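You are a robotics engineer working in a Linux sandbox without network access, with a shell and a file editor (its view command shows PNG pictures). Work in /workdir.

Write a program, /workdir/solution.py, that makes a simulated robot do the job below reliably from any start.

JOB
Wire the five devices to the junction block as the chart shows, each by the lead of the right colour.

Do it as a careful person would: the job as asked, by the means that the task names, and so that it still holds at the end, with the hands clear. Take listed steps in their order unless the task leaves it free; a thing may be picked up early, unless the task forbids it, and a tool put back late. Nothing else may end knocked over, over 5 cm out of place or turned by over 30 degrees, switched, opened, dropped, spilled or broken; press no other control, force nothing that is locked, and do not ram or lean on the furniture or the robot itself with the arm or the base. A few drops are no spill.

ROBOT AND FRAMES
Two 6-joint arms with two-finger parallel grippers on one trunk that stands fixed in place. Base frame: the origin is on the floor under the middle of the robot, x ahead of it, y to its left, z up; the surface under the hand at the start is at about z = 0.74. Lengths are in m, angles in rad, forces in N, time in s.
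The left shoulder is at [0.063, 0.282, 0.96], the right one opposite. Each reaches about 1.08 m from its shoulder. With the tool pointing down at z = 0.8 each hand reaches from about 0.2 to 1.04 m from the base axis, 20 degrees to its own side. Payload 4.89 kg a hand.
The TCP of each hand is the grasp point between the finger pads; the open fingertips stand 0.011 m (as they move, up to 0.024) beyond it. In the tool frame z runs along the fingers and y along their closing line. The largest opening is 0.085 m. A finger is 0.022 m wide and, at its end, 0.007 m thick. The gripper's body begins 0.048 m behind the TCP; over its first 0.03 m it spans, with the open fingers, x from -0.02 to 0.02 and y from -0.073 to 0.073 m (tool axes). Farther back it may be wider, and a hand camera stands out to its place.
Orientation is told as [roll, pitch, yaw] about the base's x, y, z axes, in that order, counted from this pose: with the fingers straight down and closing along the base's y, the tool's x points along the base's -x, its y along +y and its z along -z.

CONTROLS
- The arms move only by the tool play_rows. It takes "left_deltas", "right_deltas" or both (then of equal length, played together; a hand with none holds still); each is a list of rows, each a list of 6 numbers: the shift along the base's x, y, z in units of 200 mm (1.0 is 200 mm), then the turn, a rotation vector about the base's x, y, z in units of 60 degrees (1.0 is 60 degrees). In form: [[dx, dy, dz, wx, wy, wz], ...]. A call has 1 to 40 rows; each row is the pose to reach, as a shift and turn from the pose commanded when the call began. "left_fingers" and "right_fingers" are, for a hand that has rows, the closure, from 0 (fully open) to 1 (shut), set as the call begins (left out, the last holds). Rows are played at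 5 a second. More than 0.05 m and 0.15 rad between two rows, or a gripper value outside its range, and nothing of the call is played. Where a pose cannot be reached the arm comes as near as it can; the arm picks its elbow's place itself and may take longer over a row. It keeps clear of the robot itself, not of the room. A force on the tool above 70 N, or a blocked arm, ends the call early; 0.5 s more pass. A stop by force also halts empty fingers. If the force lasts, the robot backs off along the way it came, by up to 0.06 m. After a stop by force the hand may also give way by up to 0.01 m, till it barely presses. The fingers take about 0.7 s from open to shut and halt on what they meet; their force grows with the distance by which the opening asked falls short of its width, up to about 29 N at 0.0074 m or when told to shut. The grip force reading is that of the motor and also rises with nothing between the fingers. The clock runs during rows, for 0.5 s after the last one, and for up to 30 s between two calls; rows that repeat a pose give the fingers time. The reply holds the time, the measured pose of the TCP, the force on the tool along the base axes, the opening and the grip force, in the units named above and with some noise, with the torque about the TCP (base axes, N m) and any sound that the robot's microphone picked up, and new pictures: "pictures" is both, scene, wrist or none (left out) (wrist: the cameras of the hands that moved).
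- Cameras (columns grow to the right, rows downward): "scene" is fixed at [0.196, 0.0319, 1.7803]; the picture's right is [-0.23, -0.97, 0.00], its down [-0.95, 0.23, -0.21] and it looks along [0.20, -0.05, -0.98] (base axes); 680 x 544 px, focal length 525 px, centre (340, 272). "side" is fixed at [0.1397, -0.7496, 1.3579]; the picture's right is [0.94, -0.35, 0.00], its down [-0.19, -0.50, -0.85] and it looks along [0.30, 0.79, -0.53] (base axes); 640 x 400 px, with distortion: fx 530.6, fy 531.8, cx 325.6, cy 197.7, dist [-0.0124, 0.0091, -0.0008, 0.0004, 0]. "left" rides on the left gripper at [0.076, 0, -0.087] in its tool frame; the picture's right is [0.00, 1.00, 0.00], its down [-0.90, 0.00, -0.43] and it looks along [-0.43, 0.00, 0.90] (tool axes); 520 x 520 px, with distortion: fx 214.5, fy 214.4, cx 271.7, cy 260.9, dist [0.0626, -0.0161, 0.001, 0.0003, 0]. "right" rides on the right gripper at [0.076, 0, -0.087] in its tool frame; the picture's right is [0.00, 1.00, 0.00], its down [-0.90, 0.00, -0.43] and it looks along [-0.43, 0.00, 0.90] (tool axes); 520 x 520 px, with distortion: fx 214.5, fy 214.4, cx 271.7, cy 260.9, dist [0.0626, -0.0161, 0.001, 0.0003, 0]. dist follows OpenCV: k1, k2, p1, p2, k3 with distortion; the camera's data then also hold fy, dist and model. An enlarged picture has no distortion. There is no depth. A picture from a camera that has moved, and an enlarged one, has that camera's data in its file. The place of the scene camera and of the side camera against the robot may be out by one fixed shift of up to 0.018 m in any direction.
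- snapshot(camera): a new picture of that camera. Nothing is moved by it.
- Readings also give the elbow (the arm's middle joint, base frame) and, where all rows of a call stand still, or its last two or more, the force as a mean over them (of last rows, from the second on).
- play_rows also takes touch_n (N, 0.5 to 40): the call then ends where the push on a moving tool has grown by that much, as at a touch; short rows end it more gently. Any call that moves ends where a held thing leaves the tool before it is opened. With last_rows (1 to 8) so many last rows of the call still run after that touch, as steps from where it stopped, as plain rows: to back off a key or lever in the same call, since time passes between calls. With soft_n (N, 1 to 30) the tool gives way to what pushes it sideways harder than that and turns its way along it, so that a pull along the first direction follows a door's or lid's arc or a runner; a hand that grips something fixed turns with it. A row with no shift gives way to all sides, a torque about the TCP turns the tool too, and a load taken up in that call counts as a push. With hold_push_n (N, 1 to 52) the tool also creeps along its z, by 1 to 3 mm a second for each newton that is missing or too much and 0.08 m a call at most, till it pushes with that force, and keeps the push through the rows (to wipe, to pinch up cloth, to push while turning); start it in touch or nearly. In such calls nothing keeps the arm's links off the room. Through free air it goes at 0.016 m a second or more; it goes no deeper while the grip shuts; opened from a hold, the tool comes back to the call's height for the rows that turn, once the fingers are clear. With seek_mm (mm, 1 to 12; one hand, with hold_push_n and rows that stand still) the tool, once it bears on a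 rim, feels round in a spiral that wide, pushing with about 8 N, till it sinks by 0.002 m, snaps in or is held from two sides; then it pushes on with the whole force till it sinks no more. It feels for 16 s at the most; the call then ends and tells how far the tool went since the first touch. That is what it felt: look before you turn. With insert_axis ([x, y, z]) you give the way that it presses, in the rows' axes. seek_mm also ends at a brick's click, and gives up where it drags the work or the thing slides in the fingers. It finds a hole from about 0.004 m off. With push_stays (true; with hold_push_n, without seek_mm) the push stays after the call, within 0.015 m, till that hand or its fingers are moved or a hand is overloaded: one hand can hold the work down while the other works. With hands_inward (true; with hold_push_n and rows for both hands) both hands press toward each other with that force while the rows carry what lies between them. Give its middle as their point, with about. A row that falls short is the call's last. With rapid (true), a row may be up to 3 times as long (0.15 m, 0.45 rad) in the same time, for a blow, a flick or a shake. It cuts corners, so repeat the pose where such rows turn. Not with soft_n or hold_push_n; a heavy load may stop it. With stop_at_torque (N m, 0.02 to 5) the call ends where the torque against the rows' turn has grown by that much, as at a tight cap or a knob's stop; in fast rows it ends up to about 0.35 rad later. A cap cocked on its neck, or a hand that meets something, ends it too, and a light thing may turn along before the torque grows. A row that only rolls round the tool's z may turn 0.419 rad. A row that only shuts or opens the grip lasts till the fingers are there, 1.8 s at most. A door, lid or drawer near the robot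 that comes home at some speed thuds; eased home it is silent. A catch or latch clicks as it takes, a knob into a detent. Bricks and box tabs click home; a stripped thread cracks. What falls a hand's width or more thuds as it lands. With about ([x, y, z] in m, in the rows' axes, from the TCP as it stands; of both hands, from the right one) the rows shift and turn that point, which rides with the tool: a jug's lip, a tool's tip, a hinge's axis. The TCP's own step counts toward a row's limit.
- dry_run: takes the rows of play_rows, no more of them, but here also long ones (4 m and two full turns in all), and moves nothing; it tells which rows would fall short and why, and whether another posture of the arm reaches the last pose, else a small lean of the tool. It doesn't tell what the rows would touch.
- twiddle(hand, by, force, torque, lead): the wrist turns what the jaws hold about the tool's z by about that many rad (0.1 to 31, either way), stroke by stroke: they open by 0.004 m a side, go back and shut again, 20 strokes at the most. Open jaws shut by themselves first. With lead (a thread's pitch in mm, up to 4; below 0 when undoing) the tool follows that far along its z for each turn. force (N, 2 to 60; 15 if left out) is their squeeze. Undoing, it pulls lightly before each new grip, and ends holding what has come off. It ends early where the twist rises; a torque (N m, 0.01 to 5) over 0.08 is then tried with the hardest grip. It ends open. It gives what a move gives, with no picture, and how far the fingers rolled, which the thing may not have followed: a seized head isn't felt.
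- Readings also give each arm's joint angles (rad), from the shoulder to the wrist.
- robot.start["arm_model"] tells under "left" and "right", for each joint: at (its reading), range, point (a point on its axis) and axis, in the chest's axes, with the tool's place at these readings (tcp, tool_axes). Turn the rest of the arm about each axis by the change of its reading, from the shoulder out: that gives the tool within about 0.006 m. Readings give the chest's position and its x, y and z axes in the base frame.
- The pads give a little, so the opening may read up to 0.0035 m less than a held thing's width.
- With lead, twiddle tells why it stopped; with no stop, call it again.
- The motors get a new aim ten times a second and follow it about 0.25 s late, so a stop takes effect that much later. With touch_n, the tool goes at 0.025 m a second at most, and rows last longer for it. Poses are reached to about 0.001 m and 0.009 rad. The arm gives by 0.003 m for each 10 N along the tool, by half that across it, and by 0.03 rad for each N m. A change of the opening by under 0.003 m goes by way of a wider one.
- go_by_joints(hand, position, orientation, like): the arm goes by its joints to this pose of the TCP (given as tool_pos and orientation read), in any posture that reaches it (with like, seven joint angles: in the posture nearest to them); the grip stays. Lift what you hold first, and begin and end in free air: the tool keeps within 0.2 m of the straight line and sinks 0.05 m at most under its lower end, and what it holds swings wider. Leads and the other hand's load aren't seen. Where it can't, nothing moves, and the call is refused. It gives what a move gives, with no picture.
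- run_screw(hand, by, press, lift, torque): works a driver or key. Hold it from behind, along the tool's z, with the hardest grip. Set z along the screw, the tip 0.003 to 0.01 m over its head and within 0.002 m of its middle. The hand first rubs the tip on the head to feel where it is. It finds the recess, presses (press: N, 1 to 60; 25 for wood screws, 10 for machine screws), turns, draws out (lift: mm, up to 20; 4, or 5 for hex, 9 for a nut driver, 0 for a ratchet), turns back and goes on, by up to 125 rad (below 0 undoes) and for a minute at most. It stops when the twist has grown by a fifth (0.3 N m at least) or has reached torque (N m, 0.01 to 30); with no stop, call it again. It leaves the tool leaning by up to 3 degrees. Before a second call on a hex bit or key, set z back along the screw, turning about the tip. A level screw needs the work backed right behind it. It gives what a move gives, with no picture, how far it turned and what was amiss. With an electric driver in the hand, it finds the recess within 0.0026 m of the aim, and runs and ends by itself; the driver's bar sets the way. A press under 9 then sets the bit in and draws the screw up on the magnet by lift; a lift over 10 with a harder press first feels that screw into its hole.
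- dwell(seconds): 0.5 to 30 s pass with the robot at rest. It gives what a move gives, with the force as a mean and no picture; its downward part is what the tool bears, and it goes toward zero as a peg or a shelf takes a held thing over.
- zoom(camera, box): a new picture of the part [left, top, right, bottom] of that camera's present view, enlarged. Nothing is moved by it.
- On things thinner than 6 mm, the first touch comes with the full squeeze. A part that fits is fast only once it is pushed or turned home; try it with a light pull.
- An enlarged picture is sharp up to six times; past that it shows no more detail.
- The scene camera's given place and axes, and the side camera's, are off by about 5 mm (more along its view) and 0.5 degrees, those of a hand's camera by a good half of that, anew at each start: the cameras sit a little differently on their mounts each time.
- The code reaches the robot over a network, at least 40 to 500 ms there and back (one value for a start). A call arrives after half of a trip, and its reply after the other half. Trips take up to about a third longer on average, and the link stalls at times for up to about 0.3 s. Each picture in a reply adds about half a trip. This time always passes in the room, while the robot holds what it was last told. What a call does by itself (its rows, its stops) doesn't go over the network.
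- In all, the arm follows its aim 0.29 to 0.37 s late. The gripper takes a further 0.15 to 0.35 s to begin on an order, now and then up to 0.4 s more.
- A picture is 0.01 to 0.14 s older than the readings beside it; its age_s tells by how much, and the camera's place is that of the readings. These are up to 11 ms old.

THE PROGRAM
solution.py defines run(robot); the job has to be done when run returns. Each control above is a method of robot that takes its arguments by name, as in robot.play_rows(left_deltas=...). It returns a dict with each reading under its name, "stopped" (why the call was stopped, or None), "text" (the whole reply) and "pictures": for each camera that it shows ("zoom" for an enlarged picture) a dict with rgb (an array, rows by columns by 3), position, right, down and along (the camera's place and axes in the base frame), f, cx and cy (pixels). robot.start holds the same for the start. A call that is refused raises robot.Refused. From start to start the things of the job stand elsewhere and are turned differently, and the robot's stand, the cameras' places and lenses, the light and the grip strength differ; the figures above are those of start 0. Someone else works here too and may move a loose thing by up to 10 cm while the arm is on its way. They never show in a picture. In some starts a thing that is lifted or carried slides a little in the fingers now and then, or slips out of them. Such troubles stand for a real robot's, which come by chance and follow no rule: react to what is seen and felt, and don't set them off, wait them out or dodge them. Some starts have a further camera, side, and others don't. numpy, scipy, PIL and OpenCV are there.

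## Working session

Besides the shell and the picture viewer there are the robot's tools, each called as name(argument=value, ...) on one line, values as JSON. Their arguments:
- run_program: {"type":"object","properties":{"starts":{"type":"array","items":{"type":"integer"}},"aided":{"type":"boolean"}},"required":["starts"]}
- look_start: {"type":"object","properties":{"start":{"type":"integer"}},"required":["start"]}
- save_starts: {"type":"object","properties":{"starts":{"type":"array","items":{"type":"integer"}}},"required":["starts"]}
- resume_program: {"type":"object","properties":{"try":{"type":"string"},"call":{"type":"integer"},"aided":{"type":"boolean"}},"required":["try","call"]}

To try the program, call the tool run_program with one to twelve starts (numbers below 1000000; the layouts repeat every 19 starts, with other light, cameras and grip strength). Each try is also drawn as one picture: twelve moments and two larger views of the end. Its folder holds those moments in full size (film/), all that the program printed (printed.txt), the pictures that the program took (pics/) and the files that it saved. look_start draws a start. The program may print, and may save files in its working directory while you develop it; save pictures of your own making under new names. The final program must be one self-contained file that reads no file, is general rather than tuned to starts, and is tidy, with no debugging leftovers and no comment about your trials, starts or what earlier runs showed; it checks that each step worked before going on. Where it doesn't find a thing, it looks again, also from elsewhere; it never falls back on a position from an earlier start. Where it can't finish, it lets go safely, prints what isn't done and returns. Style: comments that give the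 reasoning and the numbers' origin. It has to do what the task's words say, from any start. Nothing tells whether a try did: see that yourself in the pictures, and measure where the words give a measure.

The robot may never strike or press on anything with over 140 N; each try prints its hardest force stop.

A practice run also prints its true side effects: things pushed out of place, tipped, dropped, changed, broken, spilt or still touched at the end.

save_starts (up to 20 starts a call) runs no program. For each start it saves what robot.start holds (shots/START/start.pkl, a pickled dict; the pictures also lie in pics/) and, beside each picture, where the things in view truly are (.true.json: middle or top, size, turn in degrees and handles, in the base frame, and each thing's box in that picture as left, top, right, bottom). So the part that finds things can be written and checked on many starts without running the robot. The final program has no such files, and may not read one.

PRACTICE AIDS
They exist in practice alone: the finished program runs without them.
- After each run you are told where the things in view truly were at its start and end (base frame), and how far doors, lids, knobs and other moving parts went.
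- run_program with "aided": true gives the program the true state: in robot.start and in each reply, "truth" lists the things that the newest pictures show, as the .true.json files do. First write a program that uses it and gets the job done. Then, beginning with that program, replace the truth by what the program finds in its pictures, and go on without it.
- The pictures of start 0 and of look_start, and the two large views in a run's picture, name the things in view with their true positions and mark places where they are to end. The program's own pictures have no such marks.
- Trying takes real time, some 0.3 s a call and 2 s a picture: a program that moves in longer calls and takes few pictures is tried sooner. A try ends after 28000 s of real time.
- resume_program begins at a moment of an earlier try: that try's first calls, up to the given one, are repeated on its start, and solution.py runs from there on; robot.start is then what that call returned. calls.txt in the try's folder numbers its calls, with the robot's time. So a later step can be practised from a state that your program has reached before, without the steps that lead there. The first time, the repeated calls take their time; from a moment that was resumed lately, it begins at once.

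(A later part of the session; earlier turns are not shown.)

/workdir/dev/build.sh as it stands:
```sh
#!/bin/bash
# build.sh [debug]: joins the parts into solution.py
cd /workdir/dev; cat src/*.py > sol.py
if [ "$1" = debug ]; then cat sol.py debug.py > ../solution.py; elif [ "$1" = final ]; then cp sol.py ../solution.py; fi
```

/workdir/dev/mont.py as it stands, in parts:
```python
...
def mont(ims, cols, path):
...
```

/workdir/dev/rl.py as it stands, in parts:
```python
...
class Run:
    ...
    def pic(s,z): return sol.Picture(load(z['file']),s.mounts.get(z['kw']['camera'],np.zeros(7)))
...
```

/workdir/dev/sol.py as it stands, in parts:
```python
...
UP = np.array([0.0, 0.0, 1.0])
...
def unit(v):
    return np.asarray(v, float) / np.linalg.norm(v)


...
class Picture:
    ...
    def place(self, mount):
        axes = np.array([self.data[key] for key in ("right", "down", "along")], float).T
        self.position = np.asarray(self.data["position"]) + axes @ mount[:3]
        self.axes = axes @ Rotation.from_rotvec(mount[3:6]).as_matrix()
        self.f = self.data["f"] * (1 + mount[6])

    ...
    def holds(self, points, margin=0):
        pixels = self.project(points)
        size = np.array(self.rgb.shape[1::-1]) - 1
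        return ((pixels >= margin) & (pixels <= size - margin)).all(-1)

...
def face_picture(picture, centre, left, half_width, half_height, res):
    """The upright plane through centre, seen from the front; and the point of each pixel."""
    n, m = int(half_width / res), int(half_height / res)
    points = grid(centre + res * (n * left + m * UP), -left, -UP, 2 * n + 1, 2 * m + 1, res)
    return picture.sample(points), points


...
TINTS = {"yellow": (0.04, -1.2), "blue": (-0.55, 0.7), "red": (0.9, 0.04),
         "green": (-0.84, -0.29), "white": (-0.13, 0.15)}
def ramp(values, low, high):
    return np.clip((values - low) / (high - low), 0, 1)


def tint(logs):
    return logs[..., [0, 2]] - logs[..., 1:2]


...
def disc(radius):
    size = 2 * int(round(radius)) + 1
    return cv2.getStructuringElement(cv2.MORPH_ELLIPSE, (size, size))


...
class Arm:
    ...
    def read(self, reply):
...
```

View /workdir/v/a.png

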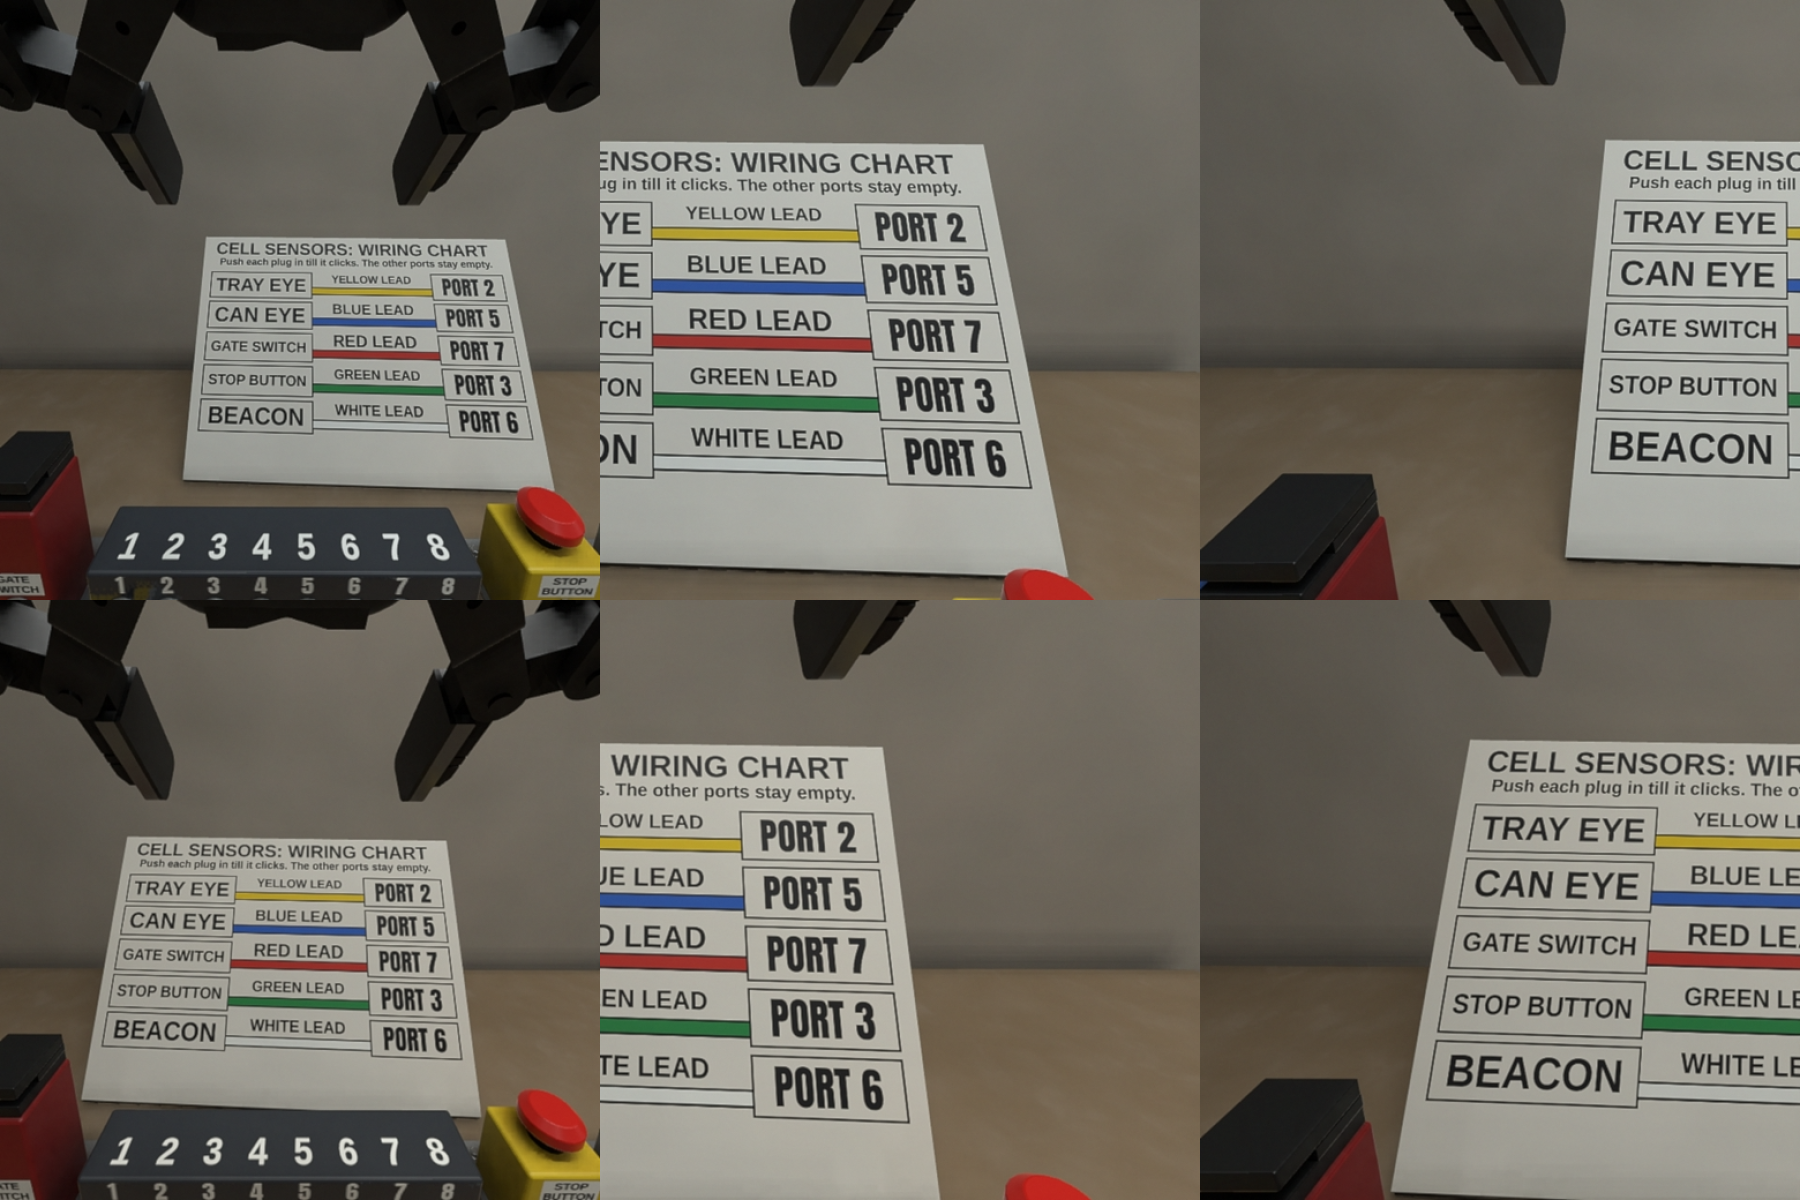

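```bash
cd /workdir/dev; ls ../runs; cat > t_lab.py <<'E'
from rl import *
ims=[]
for name in sys.argv[1:]:
    R=Run(name);pics=[R.pic(z) for z in R.z[2:10]]
    row=[]
    for k,s in enumerate(R.sockets):
        c=s+[0,0,0.022]
        ok=[p for p in pics if p.holds(c+0.03*np.array([R.row.left,-R.row.left,sol.UP,-sol.UP])).all()]
        p=max(ok,key=lambda p:p.f/np.linalg.norm(c-p.position)*(sol.unit(c-p.position)@R.row.inward))
        f,_=sol.face_picture(p,c,R.row.left,0.03 if k in R.row.devices else 0.0165,0.03,0.0003)
        row.append(f.astype(np.uint8))
    ims.append(np.hstack(row))
cv2.imwrite('../v/a.png',np.vstack(ims)[...,::-1])
E
python t_lab.py 014_start1 014_start6 $(ls ../runs | grep -E "^01[123]" | head -5)
```

```text
002_start0
003_start0
004_start3
005_start0
006_start0
007_start0
008_start19
008_start20
008_start21
008_start22
008_start23
008_start24
008_start25
008_start26
008_start27
008_start28
009_start0
010_start0
010_start1
010_start6
011_start6
012_start6
013_start0
013_start1
013_start2
013_start3
013_start6
013_start8
014_start1
014_start6Traceback (most recent call last):
  File "/workdir/dev/t_lab.py", line 9, in <module>
    p=max(ok,key=lambda p:p.f/np.linalg.norm(c-p.position)*(sol.unit(c-p.position)@R.row.inward))
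ValueError: max() iterable argument is empty
```

View /workdir/v/a.png

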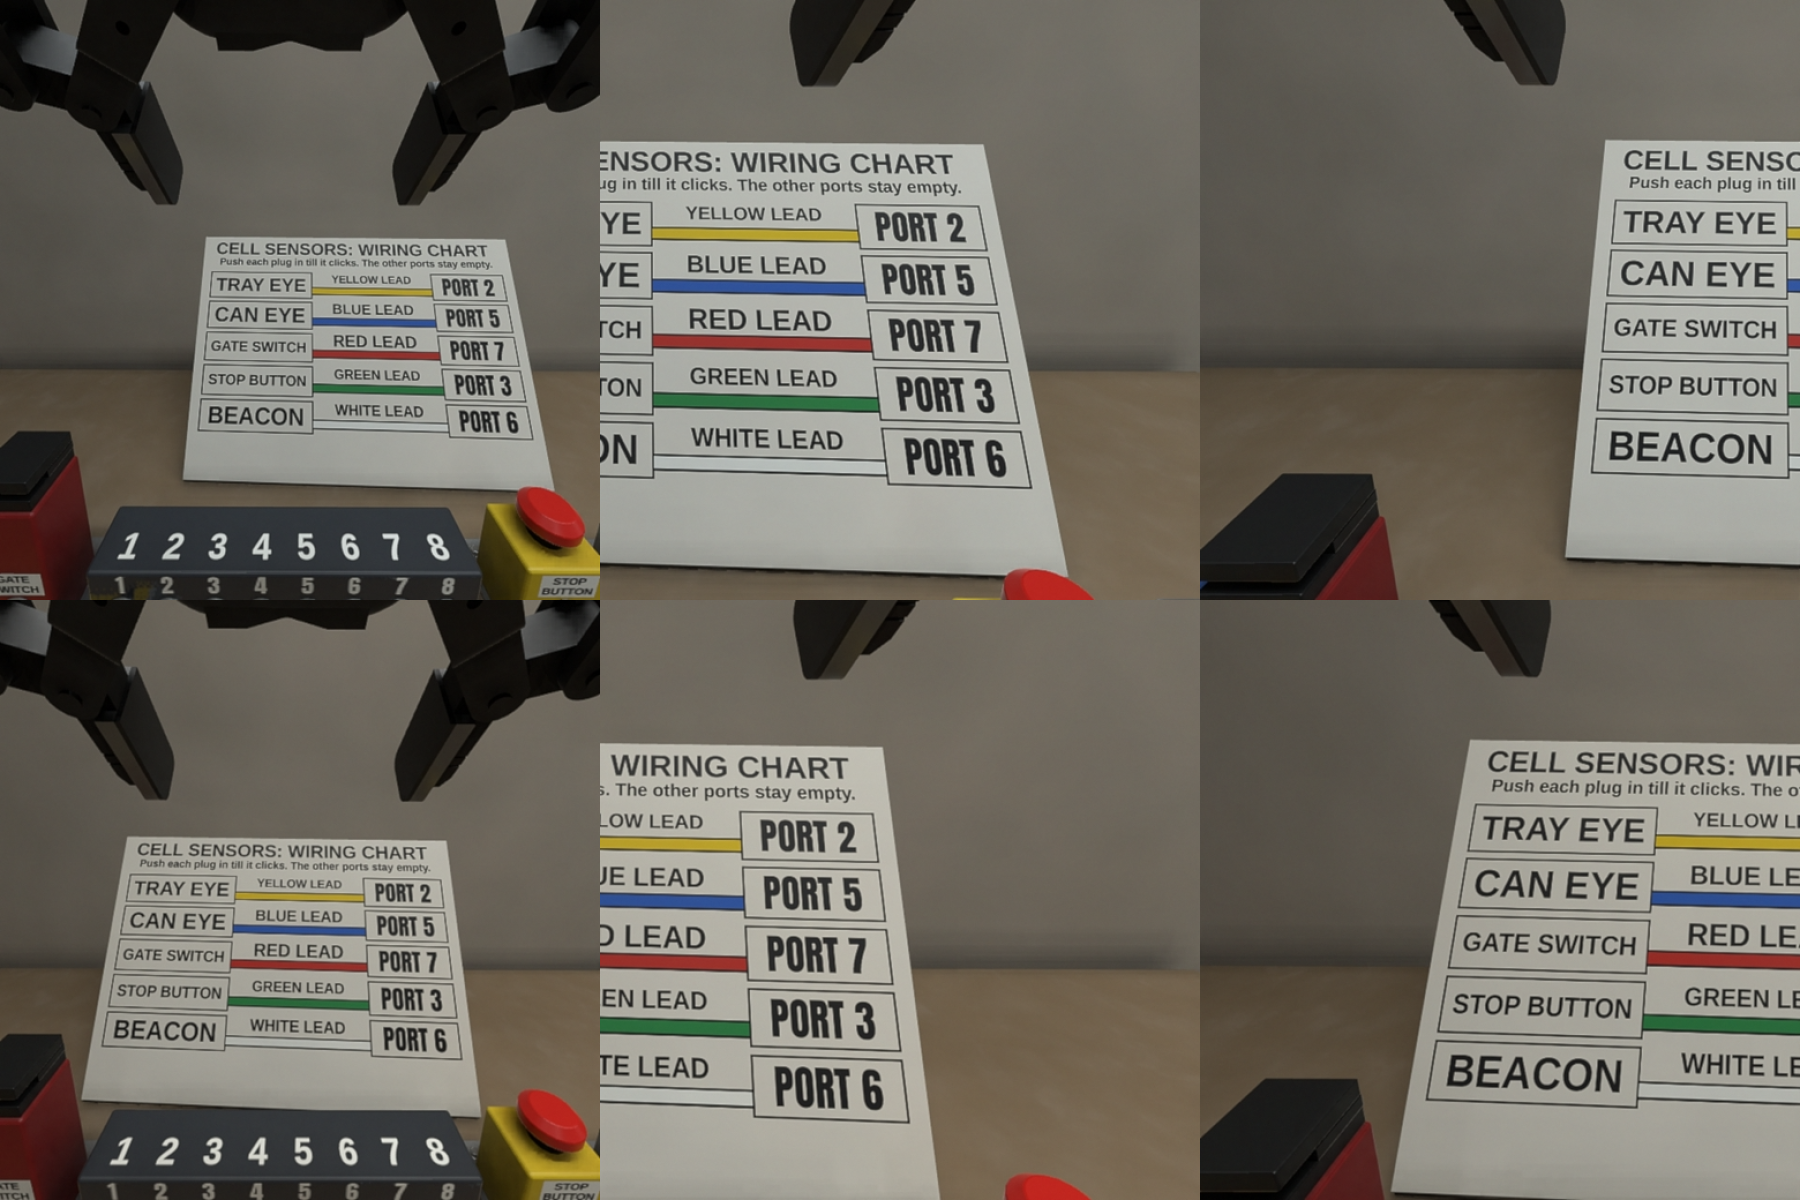

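```bash
cd /workdir/dev; python - <<'E'
from rl import *
for name in ('014_start1','013_start0','013_start2','008_start22'):
    try:
        R=Run(name);print(name,[(z['n'],z['size']) for z in R.z[:15]],R.sockets is not None)
    except Exception as e: print(name,e)
E
python t_lab.py 014_start1 014_start6 013_start0 013_start2 013_start3 013_start8
```

```text
014_start1 [(3, 280), (4, 280), (6, 270), (8, 270), (10, 270), (12, 270), (15, 270), (17, 270), (19, 270), (21, 270), (23, 420), (24, 240), (25, 240), (27, 280), (28, 280)] True
013_start0 [(3, 280), (4, 280), (6, 270), (8, 270), (10, 270), (12, 270), (15, 270), (17, 270), (19, 270), (21, 270), (23, 280), (24, 280), (26, 280), (27, 280), (31, 130)] True
013_start2 [(3, 280), (4, 280), (6, 270), (8, 270), (10, 270), (12, 270), (15, 270), (17, 270), (19, 270), (21, 270), (23, 280), (24, 280), (26, 280), (27, 280), (30, 130)] True
008_start22 [Errno 2] No such file or directory: '../runs/008_start22/log.pkl'
```

View /workdir/v/a.png

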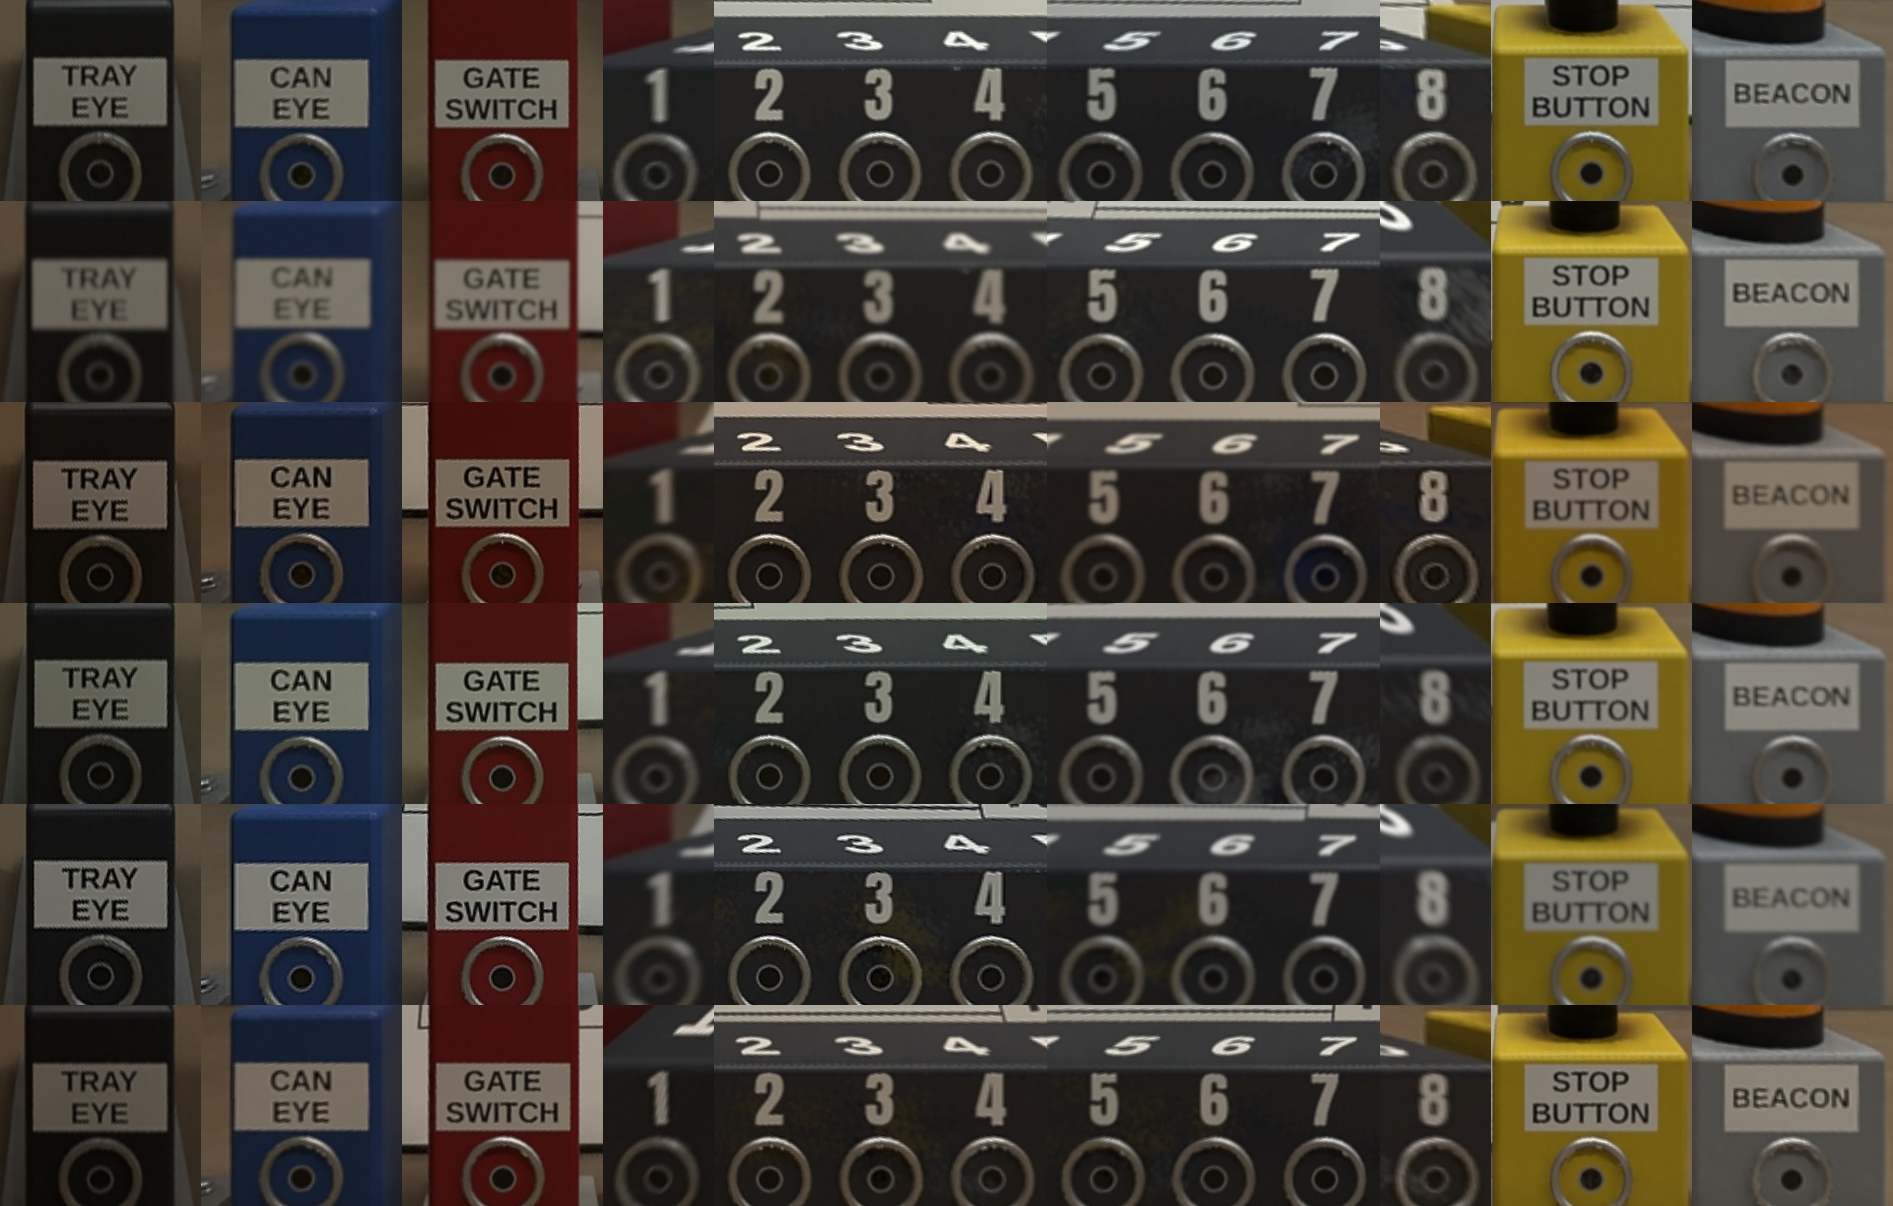

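```bash
cd /workdir/dev; cat > src/32_chart.py <<'E'


# ------------------------------------------------------------------ the chart

# The chart's names are printed in the type of the devices' labels, and its port numbers in that of
# the numbers on the block's front. So it is read by comparing them, and no alphabet is needed.
# Where that print stands over a socket: the height of its middle, half its width and its height.
LABEL, NUMBER = (0.0243, 0.0188, 0.009), (0.0237, 0.008, 0.0088)


def stretches(flags):
    return [part[0] for part in ndimage.find_objects(ndimage.label(flags)[0])]


def trimmed(ink):
    return ink[ndimage.find_objects((ink > 0.5).astype(int))[0]]


def inked(grey):
    """Dark print as 1, its ground as 0."""
    return ramp(grey, *np.percentile(grey, (75, 2)))


def signature(ink, width):
    """Print stretched to one size, as a vector whose product with another is their correlation."""
    ink = cv2.resize(trimmed(ink).astype(np.float32), (width, 20), interpolation=cv2.INTER_AREA)
    ink = cv2.GaussianBlur(ink, (0, 0), 0.8)
    return unit(ink - ink.mean()).ravel()


def name_signature(grey):
    """A name's lines are set side by side, with a word's space (0.4 of their height) between."""
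    ink = inked(grey)
    lines = [trimmed(ink[rows]) for rows in stretches((ink > 0.5).any(1))]
    height = max(len(line) for line in lines)
    return signature(np.hstack([np.pad(line, ((0, height - len(line)), (0, round(0.4 * height))))
                                for line in lines if len(line) > height / 2]), 60)


def number_signature(grey):
    """That of the last character that is about as tall as the line."""
    ink = trimmed(inked(grey))
    characters = [trimmed(ink[:, columns]) for columns in stretches((ink > 0.5).any(0))]
    return signature(max(characters[::-1], key=lambda character: len(character) > 0.7 * len(ink)), 12)


def prints_over(socket, left, pictures, place):
    """The print over a socket, seen from the front, in each of the pictures that shows it."""
    faces = [(picture, *face_picture(picture, socket + place[0] * UP, left, *place[1:], 0.0002))
             for picture in pictures]
    return [face.mean(-1) for picture, face, points in faces if picture.holds(points).all()]


def chart_middle(picture, distance):
    """The point, this far away, round which a picture holds the most fine dark print."""
    strokes = cv2.morphologyEx(cv2.GaussianBlur(picture.rgb.mean(-1), (0, 0), 1), cv2.MORPH_BLACKHAT, disc(3))
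    dense = cv2.GaussianBlur(strokes, (0, 0), 0.11 * picture.f / distance, borderType=cv2.BORDER_CONSTANT)
    pixel = np.unravel_index(dense.argmax(), dense.shape)[::-1]
    return picture.position + distance * picture.axes @ np.append((pixel - picture.centre) / picture.f, 1)


def chart_boxes(grey):
    """The corners (clockwise from top left) of the two boxes in each of five rows; or None."""
    grey = cv2.GaussianBlur(grey, (0, 0), 0.7)
    paper = cv2.morphologyEx(grey, cv2.MORPH_CLOSE, disc(4))
    for share in (0.8, 0.86, 0.9, 0.93):        # a blurred outline is only a little darker than paper
        boxes = []
        for outline in cv2.findContours(np.uint8(grey > share * paper), cv2.RETR_LIST, cv2.CHAIN_APPROX_NONE)[0]:
            points, area = outline[:, 0], cv2.contourArea(outline, oriented=True)
            corners = points[[np.argmax(points @ way) for way in ((-1, -1), (1, -1), (1, 1), (-1, 1))]]
            width, height = np.ptp(corners, axis=0)
            if -area > 1500 and 0.93 < -area / (cv2.contourArea(corners) + 1) < 1.15 and 1.5 < width / height < 5:
                boxes.append(corners)
        if len(boxes) == 10:
            boxes.sort(key=lambda corners: corners[0, 0])
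            return list(zip(*(sorted(column, key=lambda corners: corners[0, 1]) for column in (boxes[:5], boxes[5:]))))
    return None


def straightened(image, corners):
    """What lies within four corners, less a margin for the outline."""
    frame = np.float32([(-6, -5), (246, -5), (246, 75), (-6, 75)])
    return cv2.warpPerspective(image, cv2.getPerspectiveTransform(np.float32(corners), frame), (240, 70))


def chart_likenesses(picture, row, faces):
    """How well each row of the chart fits each lead, each device and each port; None if unseen."""
    rgb = np.ascontiguousarray(picture.rgb[::-1, ::-1])     # the hand's camera is upside down here
    grey = rgb.mean(-1)
    boxes = chart_boxes(grey)
    if boxes is None:
        return None
    labels = [[name_signature(face) for face in prints_over(row.sockets[k], row.left, faces, LABEL)]
              for k in row.devices]
    numbers = [[number_signature(-face) for face in prints_over(row.sockets[k], row.left, faces, NUMBER)]
               for k in row.ports]
    leads, devices, ports = [], [], []
    for name_box, port_box in boxes:
        between = straightened(rgb, [name_box[1], port_box[0], port_box[3], name_box[2]])
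        tints = tint(np.log(np.median(between, 1) + 8))
        tints -= np.median(tints, 0)
        bar = tints[np.linalg.norm(tints, axis=1).argmax()]
        leads.append([-np.linalg.norm(bar - own) for own in TINTS.values()])
        name, number = name_signature(straightened(grey, name_box)), number_signature(straightened(grey, port_box))
        devices.append([max((name @ label for label in seen), default=0) for seen in labels])
        ports.append([max((number @ other for other in seen), default=0) for seen in numbers])
    return [np.array(table) for table in (leads, devices, ports)]
E
./build.sh; cat > t_chart.py <<'E'
from rl import *
np.set_printoptions(precision=2)
R=Run('014_start1');R6=Run('014_start6')
for r in (R,R6):
    p=r.pic(r.z[10]);print(sol.chart_middle(p,0.36), r.row.centre)
    for blur in (0,0.7,1.0):
      for fr in (r,Run('013_start2'),Run('013_start8')):
        p=r.pic(r.z[10])
        if blur: p.rgb=cv2.GaussianBlur(p.rgb,(0,0),blur)
        L=sol.chart_likenesses(p,fr.row,[fr.pic(z) for z in fr.z[2:10]])
        if L is None: print(blur,None);continue
        print(blur,[(t.argmax(1).tolist(),np.sort(t,1)[:,-1].min().round(2),(np.sort(t,1)[:,-1]-np.sort(t,1)[:,-2]).round(2)) for t in L])
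E
python t_chart.py
```

```text
[ 0.72 -0.1   0.9 ] [ 0.56 -0.01  0.78]
0 None
0 None
0 None
0.7 None
0.7 None
0.7 None
1.0 None
1.0 None
1.0 None
[ 0.82 -0.02  0.89] [ 0.66 -0.01  0.78]
0 None
0 None
0 None
0.7 None
0.7 None
0.7 None
1.0 None
1.0 None
1.0 None
```

```bash
cd /workdir/dev; cat > x.py <<'E'
from rl import *
R=Run('014_start1');p=R.pic(R.z[10])
grey=np.ascontiguousarray(p.rgb[::-1,::-1]).mean(-1)
grey = cv2.GaussianBlur(grey, (0, 0), 0.7)
paper = cv2.morphologyEx(grey, cv2.MORPH_CLOSE, sol.disc(4))
ims=[]
for share in (0.8,0.86,0.9,0.93):
    m=np.uint8(grey>share*paper)
    ims.append(cv2.resize(np.dstack([m*255]*3)[190:440,140:500],None,fx=2,fy=2))
    for o in cv2.findContours(m, cv2.RETR_LIST, cv2.CHAIN_APPROX_NONE)[0]:
        a=cv2.contourArea(o,oriented=True)
        if 800<abs(a)<6000: print(share,a,cv2.boundingRect(o))
mont(ims,2,'../v/a.png')
E
python x.py
```

```text
0.8 976.0 (158, 415, 291, 14)
0.8 -1728.5 (388, 352, 73, 28)
0.8 -2354.5 (173, 347, 97, 28)
0.8 -1574.5 (384, 321, 71, 26)
0.8 -2149.0 (176, 317, 95, 26)
0.8 5848.0 (173, 314, 285, 36)
0.8 -1442.5 (380, 292, 69, 25)
0.8 -1971.0 (178, 288, 92, 25)
0.8 5371.5 (175, 286, 277, 33)
0.8 -1310.5 (377, 264, 66, 24)
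0.8 -1780.0 (181, 262, 89, 23)
0.8 4967.0 (178, 259, 268, 31)
0.8 -1204.5 (374, 239, 64, 21)
0.8 -1644.5 (183, 236, 87, 22)
0.8 4610.5 (180, 234, 261, 29)
0.8 1168.5 (84, 84, 69, 95)
0.8 880.0 (372, 81, 44, 86)
0.86 1323.5 (156, 415, 294, 15)
0.86 -1695.5 (388, 352, 72, 28)
0.86 -2310.0 (173, 347, 97, 28)
0.86 -1550.5 (384, 321, 70, 26)
0.86 -2115.0 (176, 317, 95, 26)
0.86 5920.5 (173, 314, 285, 36)
0.86 -1407.5 (381, 292, 68, 24)
0.86 -1933.5 (178, 289, 92, 24)
0.86 5452.0 (175, 286, 277, 33)
0.86 -1280.0 (377, 265, 66, 22)
0.86 -1748.5 (181, 262, 89, 22)
0.86 5061.0 (178, 259, 268, 31)
0.86 -1173.0 (374, 239, 64, 21)
0.86 -1603.5 (183, 236, 87, 22)
0.86 4708.0 (180, 234, 261, 29)
0.86 1243.5 (84, 82, 70, 97)
0.86 945.0 (371, 81, 45, 87)
0.9 1735.0 (154, 389, 296, 42)
0.9 -1658.5 (388, 352, 72, 28)
0.9 -2278.0 (173, 347, 97, 27)
0.9 -1519.0 (384, 321, 70, 26)
0.9 -2095.5 (176, 317, 95, 26)
0.9 5987.0 (173, 314, 285, 36)
0.9 -1375.0 (381, 292, 67, 24)
0.9 -1906.0 (179, 289, 91, 24)
0.9 5517.0 (175, 286, 277, 33)
0.9 -1266.0 (378, 265, 65, 22)
0.9 -1731.0 (181, 262, 89, 22)
0.9 5147.5 (178, 259, 269, 31)
0.9 -1125.0 (374, 239, 64, 21)
0.9 -1571.0 (183, 237, 86, 20)
0.9 4784.5 (180, 234, 261, 29)
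0.9 995.5 (371, 81, 46, 87)
0.9 1322.0 (84, 81, 71, 98)
0.93 2045.0 (153, 376, 297, 56)
0.93 -1632.0 (388, 352, 72, 28)
0.93 -2241.5 (173, 347, 97, 27)
0.93 -1489.0 (384, 322, 70, 25)
0.93 -2044.5 (176, 317, 95, 26)
0.93 -1338.0 (381, 293, 67, 23)
0.93 -1854.0 (179, 289, 91, 23)
0.93 5586.0 (175, 286, 277, 34)
0.93 -1237.0 (378, 265, 65, 22)
0.93 -1697.0 (181, 262, 88, 22)
0.93 5204.5 (177, 259, 270, 31)
0.93 -1098.5 (375, 239, 63, 21)
0.93 -1544.5 (184, 237, 85, 20)
0.93 4849.0 (180, 233, 262, 30)
0.93 1597.0 (69, 81, 86, 98)
0.93 1362.5 (343, 80, 74, 100)
```

View /workdir/v/a.png

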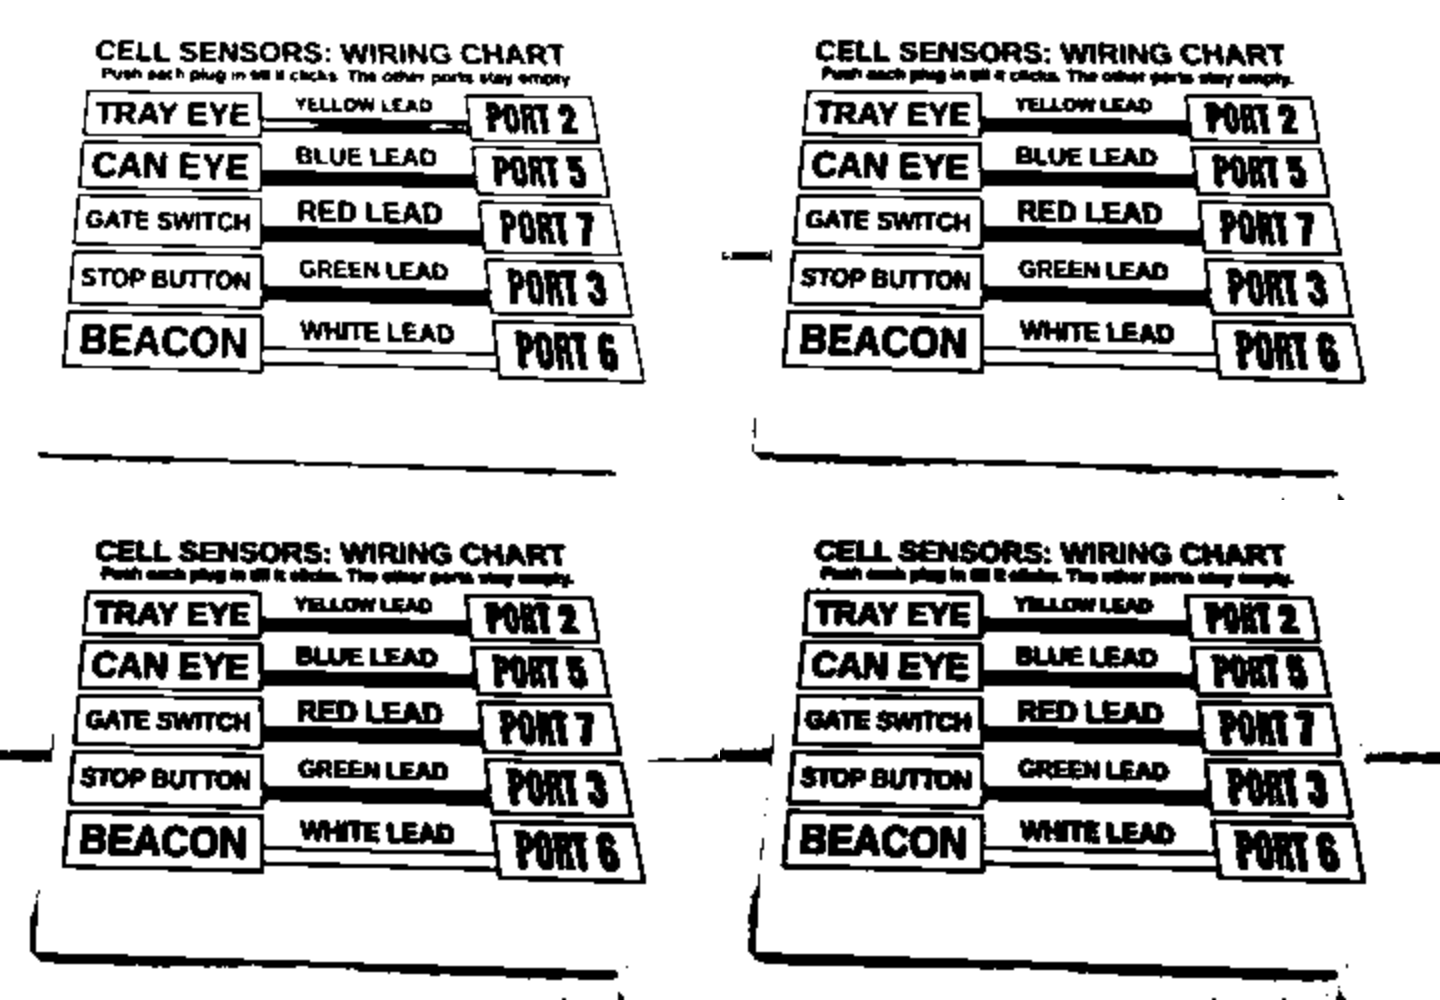

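```bash
cd /workdir/dev; python - <<'E'
import re
s=open('src/32_chart.py').read()
s=s.replace("-area > 1500","-area > 1000")
s=s.replace('''        if len(boxes) == 10:
            boxes.sort(key=lambda corners: corners[0, 0])
            return list(zip(*(sorted(column, key=lambda corners: corners[0, 1]) for column in (boxes[:5], boxes[5:]))))
''','''        boxes.sort(key=lambda corners: corners[0, 0])
        columns = np.array(boxes[:5]), np.array(boxes[-5:])
        if len(boxes) >= 10 and all(column[:, 0, 0].max() + 20 < column[:, 1, 0].min() for column in columns):
            return list(zip(*(column[np.argsort(column[:, 0, 1])] for column in columns)))
''')
open('src/32_chart.py','w').write(s)
E
./build.sh; python t_chart.py
```

```text
[ 0.72 -0.1   0.9 ] [ 0.56 -0.01  0.78]
0 [([0, 1, 2, 3, 4], np.float64(-0.18), array([1.03, 0.39, 1.02, 0.73, 0.69])), ([0, 1, 2, 3, 4], np.float64(0.89), array([0.8 , 0.64, 0.51, 0.53, 0.85])), ([1, 4, 6, 2, 5], np.float64(0.95), array([0.41, 0.41, 0.44, 0.47, 0.23]))]
0 [([0, 1, 2, 3, 4], np.float64(-0.18), array([1.03, 0.39, 1.02, 0.73, 0.69])), ([0, 1, 2, 3, 4], np.float64(0.85), array([0.85, 0.71, 0.48, 0.56, 0.8 ])), ([1, 4, 6, 2, 5], np.float64(0.96), array([0.41, 0.42, 0.42, 0.42, 0.22]))]
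0 [([0, 1, 2, 3, 4], np.float64(-0.18), array([1.03, 0.39, 1.02, 0.73, 0.69])), ([0, 1, 2, 3, 4], np.float64(0.9), array([0.81, 0.66, 0.5 , 0.55, 0.86])), ([1, 4, 6, 2, 5], np.float64(0.95), array([0.42, 0.45, 0.42, 0.48, 0.23]))]
0.7 [([0, 1, 2, 3, 4], np.float64(-0.26), array([0.87, 0.35, 1.01, 0.7 , 0.69])), ([0, 1, 2, 3, 4], np.float64(0.85), array([0.8 , 0.6 , 0.49, 0.48, 0.91])), ([1, 4, 6, 2, 5], np.float64(0.92), array([0.36, 0.42, 0.38, 0.41, 0.21]))]
0.7 [([0, 1, 2, 3, 4], np.float64(-0.26), array([0.87, 0.35, 1.01, 0.7 , 0.69])), ([0, 1, 2, 3, 4], np.float64(0.9), array([0.86, 0.65, 0.51, 0.49, 0.87])), ([1, 4, 6, 2, 5], np.float64(0.91), array([0.34, 0.45, 0.37, 0.39, 0.22]))]
0.7 [([0, 1, 2, 3, 4], np.float64(-0.26), array([0.87, 0.35, 1.01, 0.7 , 0.69])), ([0, 1, 2, 3, 4], np.float64(0.91), array([0.83, 0.61, 0.5 , 0.49, 0.9 ])), ([1, 4, 6, 2, 5], np.float64(0.92), array([0.38, 0.4 , 0.35, 0.39, 0.21]))]
1.0 [([0, 1, 2, 3, 4], np.float64(-0.32), array([0.75, 0.28, 0.98, 0.68, 0.69])), ([0, 1, 2, 3, 4], np.float64(0.88), array([0.78, 0.62, 0.51, 0.44, 0.88])), ([1, 4, 6, 2, 5], np.float64(0.88), array([0.37, 0.35, 0.47, 0.31, 0.24]))]
1.0 [([0, 1, 2, 3, 4], np.float64(-0.32), array([0.75, 0.28, 0.98, 0.68, 0.69])), ([0, 1, 2, 3, 4], np.float64(0.88), array([0.74, 0.66, 0.48, 0.42, 0.86])), ([1, 4, 6, 2, 5], np.float64(0.91), array([0.32, 0.38, 0.46, 0.3 , 0.24]))]
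1.0 [([0, 1, 2, 3, 4], np.float64(-0.32), array([0.75, 0.28, 0.98, 0.68, 0.69])), ([0, 1, 2, 3, 4], np.float64(0.85), array([0.72, 0.61, 0.51, 0.41, 0.89])), ([1, 4, 6, 2, 5], np.float64(0.88), array([0.39, 0.36, 0.45, 0.3 , 0.22]))]
[ 0.82 -0.02  0.89] [ 0.66 -0.01  0.78]
0 [([0, 1, 2, 3, 4], np.float64(-0.18), array([1.12, 0.45, 1.02, 0.75, 0.69])), ([0, 1, 2, 3, 4], np.float64(0.7), array([0.44, 0.66, 0.53, 0.44, 0.83])), ([1, 4, 6, 2, 5], np.float64(0.96), array([0.45, 0.5 , 0.42, 0.45, 0.22]))]
0 [([0, 1, 2, 3, 4], np.float64(-0.18), array([1.12, 0.45, 1.02, 0.75, 0.69])), ([0, 1, 2, 3, 4], np.float64(0.89), array([0.87, 0.68, 0.54, 0.49, 0.82])), ([1, 4, 6, 2, 5], np.float64(0.96), array([0.45, 0.49, 0.42, 0.41, 0.21]))]
0 [([0, 1, 2, 3, 4], np.float64(-0.18), array([1.12, 0.45, 1.02, 0.75, 0.69])), ([0, 1, 2, 3, 4], np.float64(0.89), array([0.81, 0.65, 0.58, 0.46, 0.9 ])), ([1, 4, 6, 2, 5], np.float64(0.95), array([0.47, 0.5 , 0.42, 0.46, 0.2 ]))]
0.7 [([0, 1, 2, 3, 4], np.float64(-0.21), array([0.97, 0.4 , 1.01, 0.73, 0.69])), ([0, 1, 2, 3, 4], np.float64(0.85), array([0.47, 0.62, 0.52, 0.5 , 0.81])), ([1, 4, 6, 2, 5], np.float64(0.94), array([0.38, 0.42, 0.38, 0.38, 0.24]))]
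0.7 [([0, 1, 2, 3, 4], np.float64(-0.21), array([0.97, 0.4 , 1.01, 0.73, 0.69])), ([0, 1, 2, 3, 4], np.float64(0.88), array([0.67, 0.57, 0.53, 0.49, 0.86])), ([1, 4, 6, 2, 5], np.float64(0.94), array([0.38, 0.44, 0.42, 0.36, 0.21]))]
0.7 [([0, 1, 2, 3, 4], np.float64(-0.21), array([0.97, 0.4 , 1.01, 0.73, 0.69])), ([0, 1, 2, 3, 4], np.float64(0.9), array([0.61, 0.56, 0.54, 0.5 , 0.92])), ([1, 4, 6, 2, 5], np.float64(0.94), array([0.41, 0.42, 0.41, 0.37, 0.2 ]))]
1.0 [([0, 1, 2, 3, 4], np.float64(-0.27), array([0.85, 0.35, 1.  , 0.71, 0.69])), ([0, 1, 2, 3, 4], np.float64(0.82), array([0.5 , 0.64, 0.45, 0.42, 0.79])), ([1, 4, 6, 2, 5], np.float64(0.89), array([0.3 , 0.4 , 0.45, 0.33, 0.24]))]
1.0 [([0, 1, 2, 3, 4], np.float64(-0.27), array([0.85, 0.35, 1.  , 0.71, 0.69])), ([0, 1, 2, 3, 4], np.float64(0.86), array([0.72, 0.66, 0.49, 0.42, 0.89])), ([1, 4, 6, 2, 5], np.float64(0.9), array([0.29, 0.4 , 0.5 , 0.31, 0.23]))]
1.0 [([0, 1, 2, 3, 4], np.float64(-0.27), array([0.85, 0.35, 1.  , 0.71, 0.69])), ([0, 1, 2, 3, 4], np.float64(0.82), array([0.78, 0.6 , 0.5 , 0.39, 0.92])), ([1, 4, 6, 2, 5], np.float64(0.86), array([0.34, 0.36, 0.5 , 0.33, 0.2 ]))]
```

```bash
cd /workdir/dev; grep -vE "heard.*snap|seated|pushed|stopped|take high" ../runs/014_start6/notes.txt | cut -c1-170 | awk '/ROUND 14/{exit} {print}'; python rl.py 014_start6 1 2 3 4 5 6 7 8 9 10 11 12 13 14 15
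```

```text
  21 row [0.6592 0.3603 0.7802] [0.6593 0.0729 0.7804] [ 0.6595 -0.3096  0.7804] 0.00017
  28 edge -0.3439999999999999
  31 ROUND 0 white 1 clock 70.4
  31    white plug [ 0.6059 -0.1889  0.7474] 1.45 score 1.53 room 0.0 crowding 0.0 covered 0
  31    white plug [ 0.5632 -0.1822  0.7474] 1.43 score 1.54 room 0.031 crowding 0.0 covered 0
  34    white plug [ 0.5631 -0.1842  0.7474] 1.45 score 1.57 room 0.031 crowding 0.0 covered 0
  41    to 8 held [ 0.6092 -0.154   1.1215] 0.015 0.88
  50 ROUND 1 white 1 clock 114.3
  50    white plug [ 0.6317 -0.1528  0.7474] 0.35 score 1.55 room 0.009 crowding 0.0 covered 0
  53    white plug [ 0.6325 -0.1539  0.7474] 0.37 score 1.58 room 0.008 crowding 0.0 covered 0
  60    to 12 held [1.1019 0.1235 0.7556] 0.033 0.82
  69 ROUND 2 yellow 1 clock 155.3
  69    yellow plug [0.5646 0.0577 0.7474] -1.12 score 1.49 room 0.045 crowding 0.0 covered 0
  73    yellow plug [0.5658 0.0594 0.7474] -1.11 score 1.58 room 0.045 crowding 0.0 covered 0
  80    to 0 held [ 0.3621  0.3149 -0.5711] 0.036 0.84
  89 ROUND 3 yellow 1 clock 205.3
  89    yellow plug [0.5613 0.2294 0.7474] -0.47 score 1.33 room 0.045 crowding 0.0 covered 0
  92    yellow plug [0.5618 0.2313 0.7474] -0.51 score 1.58 room 0.045 crowding 0.0 covered 0
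  99    to 4 held [ 0.5727  0.2517 -0.8123] 0.017 0.9
 108 ROUND 4 green 1 clock 246.9
 108    green plug [0.505  0.1856 0.7474] -1.08 score 1.28 room 0.045 crowding 0.06 covered 0
 111    green plug [0.5061 0.1874 0.7474] -1.09 score 1.49 room 0.045 crowding 0.42 covered 0
 111    green plug [0.4524 0.1656 0.7474] -1.26 score 1.59 room 0.045 crowding 0.0 covered 0
 114    green plug [0.453  0.1667 0.7474] -1.23 score 1.6 room 0.045 crowding 0.0 covered 0
 121    to 11 held [-0.0105  0.5125 -0.7263] -0.005 0.8
 130 ROUND 5 green 1 clock 294.2
 130    green plug [0.5755 0.1174 0.7474] 1.11 score 1.25 room 0.001 crowding 0.25 covered 6
 131    shift (8, 0, np.float64(0.05), 0.0, np.float64(0.02), np.float64(0.0)) 0.15 [0.5504 0.0631 0.7662 1.1084] -> [0.4853 0.046  0.7722 1.1084] top 0.815
 133    close 0.016 0.0
 143 ROUND 6 green 2 clock 330.9
 143    green plug [0.5115 0.0999 0.7474] 1.11 score 1.56 room 0.045 crowding 0.0 covered 0
 146    green plug [0.5126 0.101  0.7474] 1.1 score 1.59 room 0.045 crowding 0.0 covered 0
 153    to 5 held [-0.0033  0.1817 -0.8304] 0.018 0.8
 162 ROUND 7 blue 1 clock 374.3
 162    blue plug [ 0.4822 -0.1395  0.7474] 1.43 score 1.08 room 0.045 crowding 2.0 covered 7
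 162    blue plug [ 0.4651 -0.1364  0.7474] 1.32 score 0.99 room 0.045 crowding 2.0 covered 6
 164    shift (5, 0, np.float64(0.048), 0.0, np.float64(0.05), np.float64(0.0)) 0.16 [ 0.4785 -0.1841  0.7662  1.4284] -> [ 0.5518 -0.1843  0.7722  1.4284] top 0.803
 166    close 0.045 0.0
 177 ROUND 8 blue 2 clock 420.9
 177    blue plug [ 0.5565 -0.1403  0.7474] 1.4 score 1.56 room 0.019 crowding 0.0 covered 0
 180    blue plug [ 0.5565 -0.1418  0.7474] 1.4 score 1.6 room 0.018 crowding 0.0 covered 0
 187    to 7 held [ 0.7557 -0.1775  0.8298] 0.017 0.85
 196 ROUND 9 blue 1 clock 463.9
 196    blue plug [ 0.4642 -0.1301  0.7474] 1.46 score 1.07 room 0.045 crowding 0.39 covered 9
 197    shift (5, 0, np.float64(0.045), 0.0, np.float64(0.03), np.float64(0.0)) 0.14 [ 0.4616 -0.175   0.7662  1.5544] -> [ 0.4929 -0.2446  0.7722  1.5544] top 0.803
 199    close 0.045 0.0
 209 ROUND 10 blue 2 clock 502.4
 209    blue plug [ 0.4454 -0.2064  0.7474] 2.33 score 1.59 room 0.045 crowding 0.68 covered 0
 210    shift (17, 3.1, 0.0, 0.0, np.float64(0.07), np.float64(-1.0)) 0.21 [ 0.5327 -0.2616  0.7662 -0.1841] -> [ 0.4962 -0.3031  0.7722 -1.1841] top 0.848
 212    close 0.045 0.38
 221 ROUND 11 blue 3 clock 529.6
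 221    blue plug [ 0.4424 -0.1903  0.7474] 2.24 score 1.58 room 0.045 crowding 0.41 covered 0
 224    blue plug [ 0.4413 -0.1918  0.7474] 2.24 score 1.6 room 0.045 crowding 0.69 covered 0
 224       dry right hand would fall short: row 8, 9 (row 8: joint 6 at its end (1 is at the shoulder); short by 0.032 m and 2.217 rad; another posture of the arm reaches
 227    shift (20, 3.1, 0.0, 0.0, np.float64(0.06), np.float64(-0.75)) 0.21 [ 0.5406 -0.2541  0.7662 -0.1832] -> [ 0.5239 -0.3133  0.7722 -0.9332] top 0.859
 229    close 0.045 0.0
 238 ROUND 12 blue 4 clock 571.4
 238    blue plug [ 0.4428 -0.1906  0.7474] 2.23 score 1.57 room 0.045 crowding 0.43 covered 0
 242    blue plug [ 0.4414 -0.1916  0.7474] 2.22 score 1.59 room 0.045 crowding 0.69 covered 0
 242       dry right hand would fall short: row 8, 9 (row 8: joint 6 at its end (1 is at the shoulder); short by 0.025 m and 2.112 rad; another posture of the arm reaches
 245    shift (17, 3.1, 0.0, 0.0, np.float64(0.06), np.float64(-0.75)) 0.19 [ 0.5258 -0.2509  0.7662 -0.2782] -> [ 0.5152 -0.3004  0.7722 -1.0282] top 0.848
 247    close 0.045 0.0
 257 ROUND 13 blue 5 clock 626.7
 257    blue plug [ 0.4436 -0.2003  0.7474] 2.22 score 1.58 room 0.045 crowding 0.54 covered 0
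 259    shift (5, 3.7, 0.0, 0.0, np.float64(0.06), np.float64(-0.75)) 0.16 [ 0.4709 -0.2381  0.7662 -0.2299] -> [ 0.4892 -0.2462  0.7722 -1.5799] top 0.803
 261    close 0.045 0.0
```

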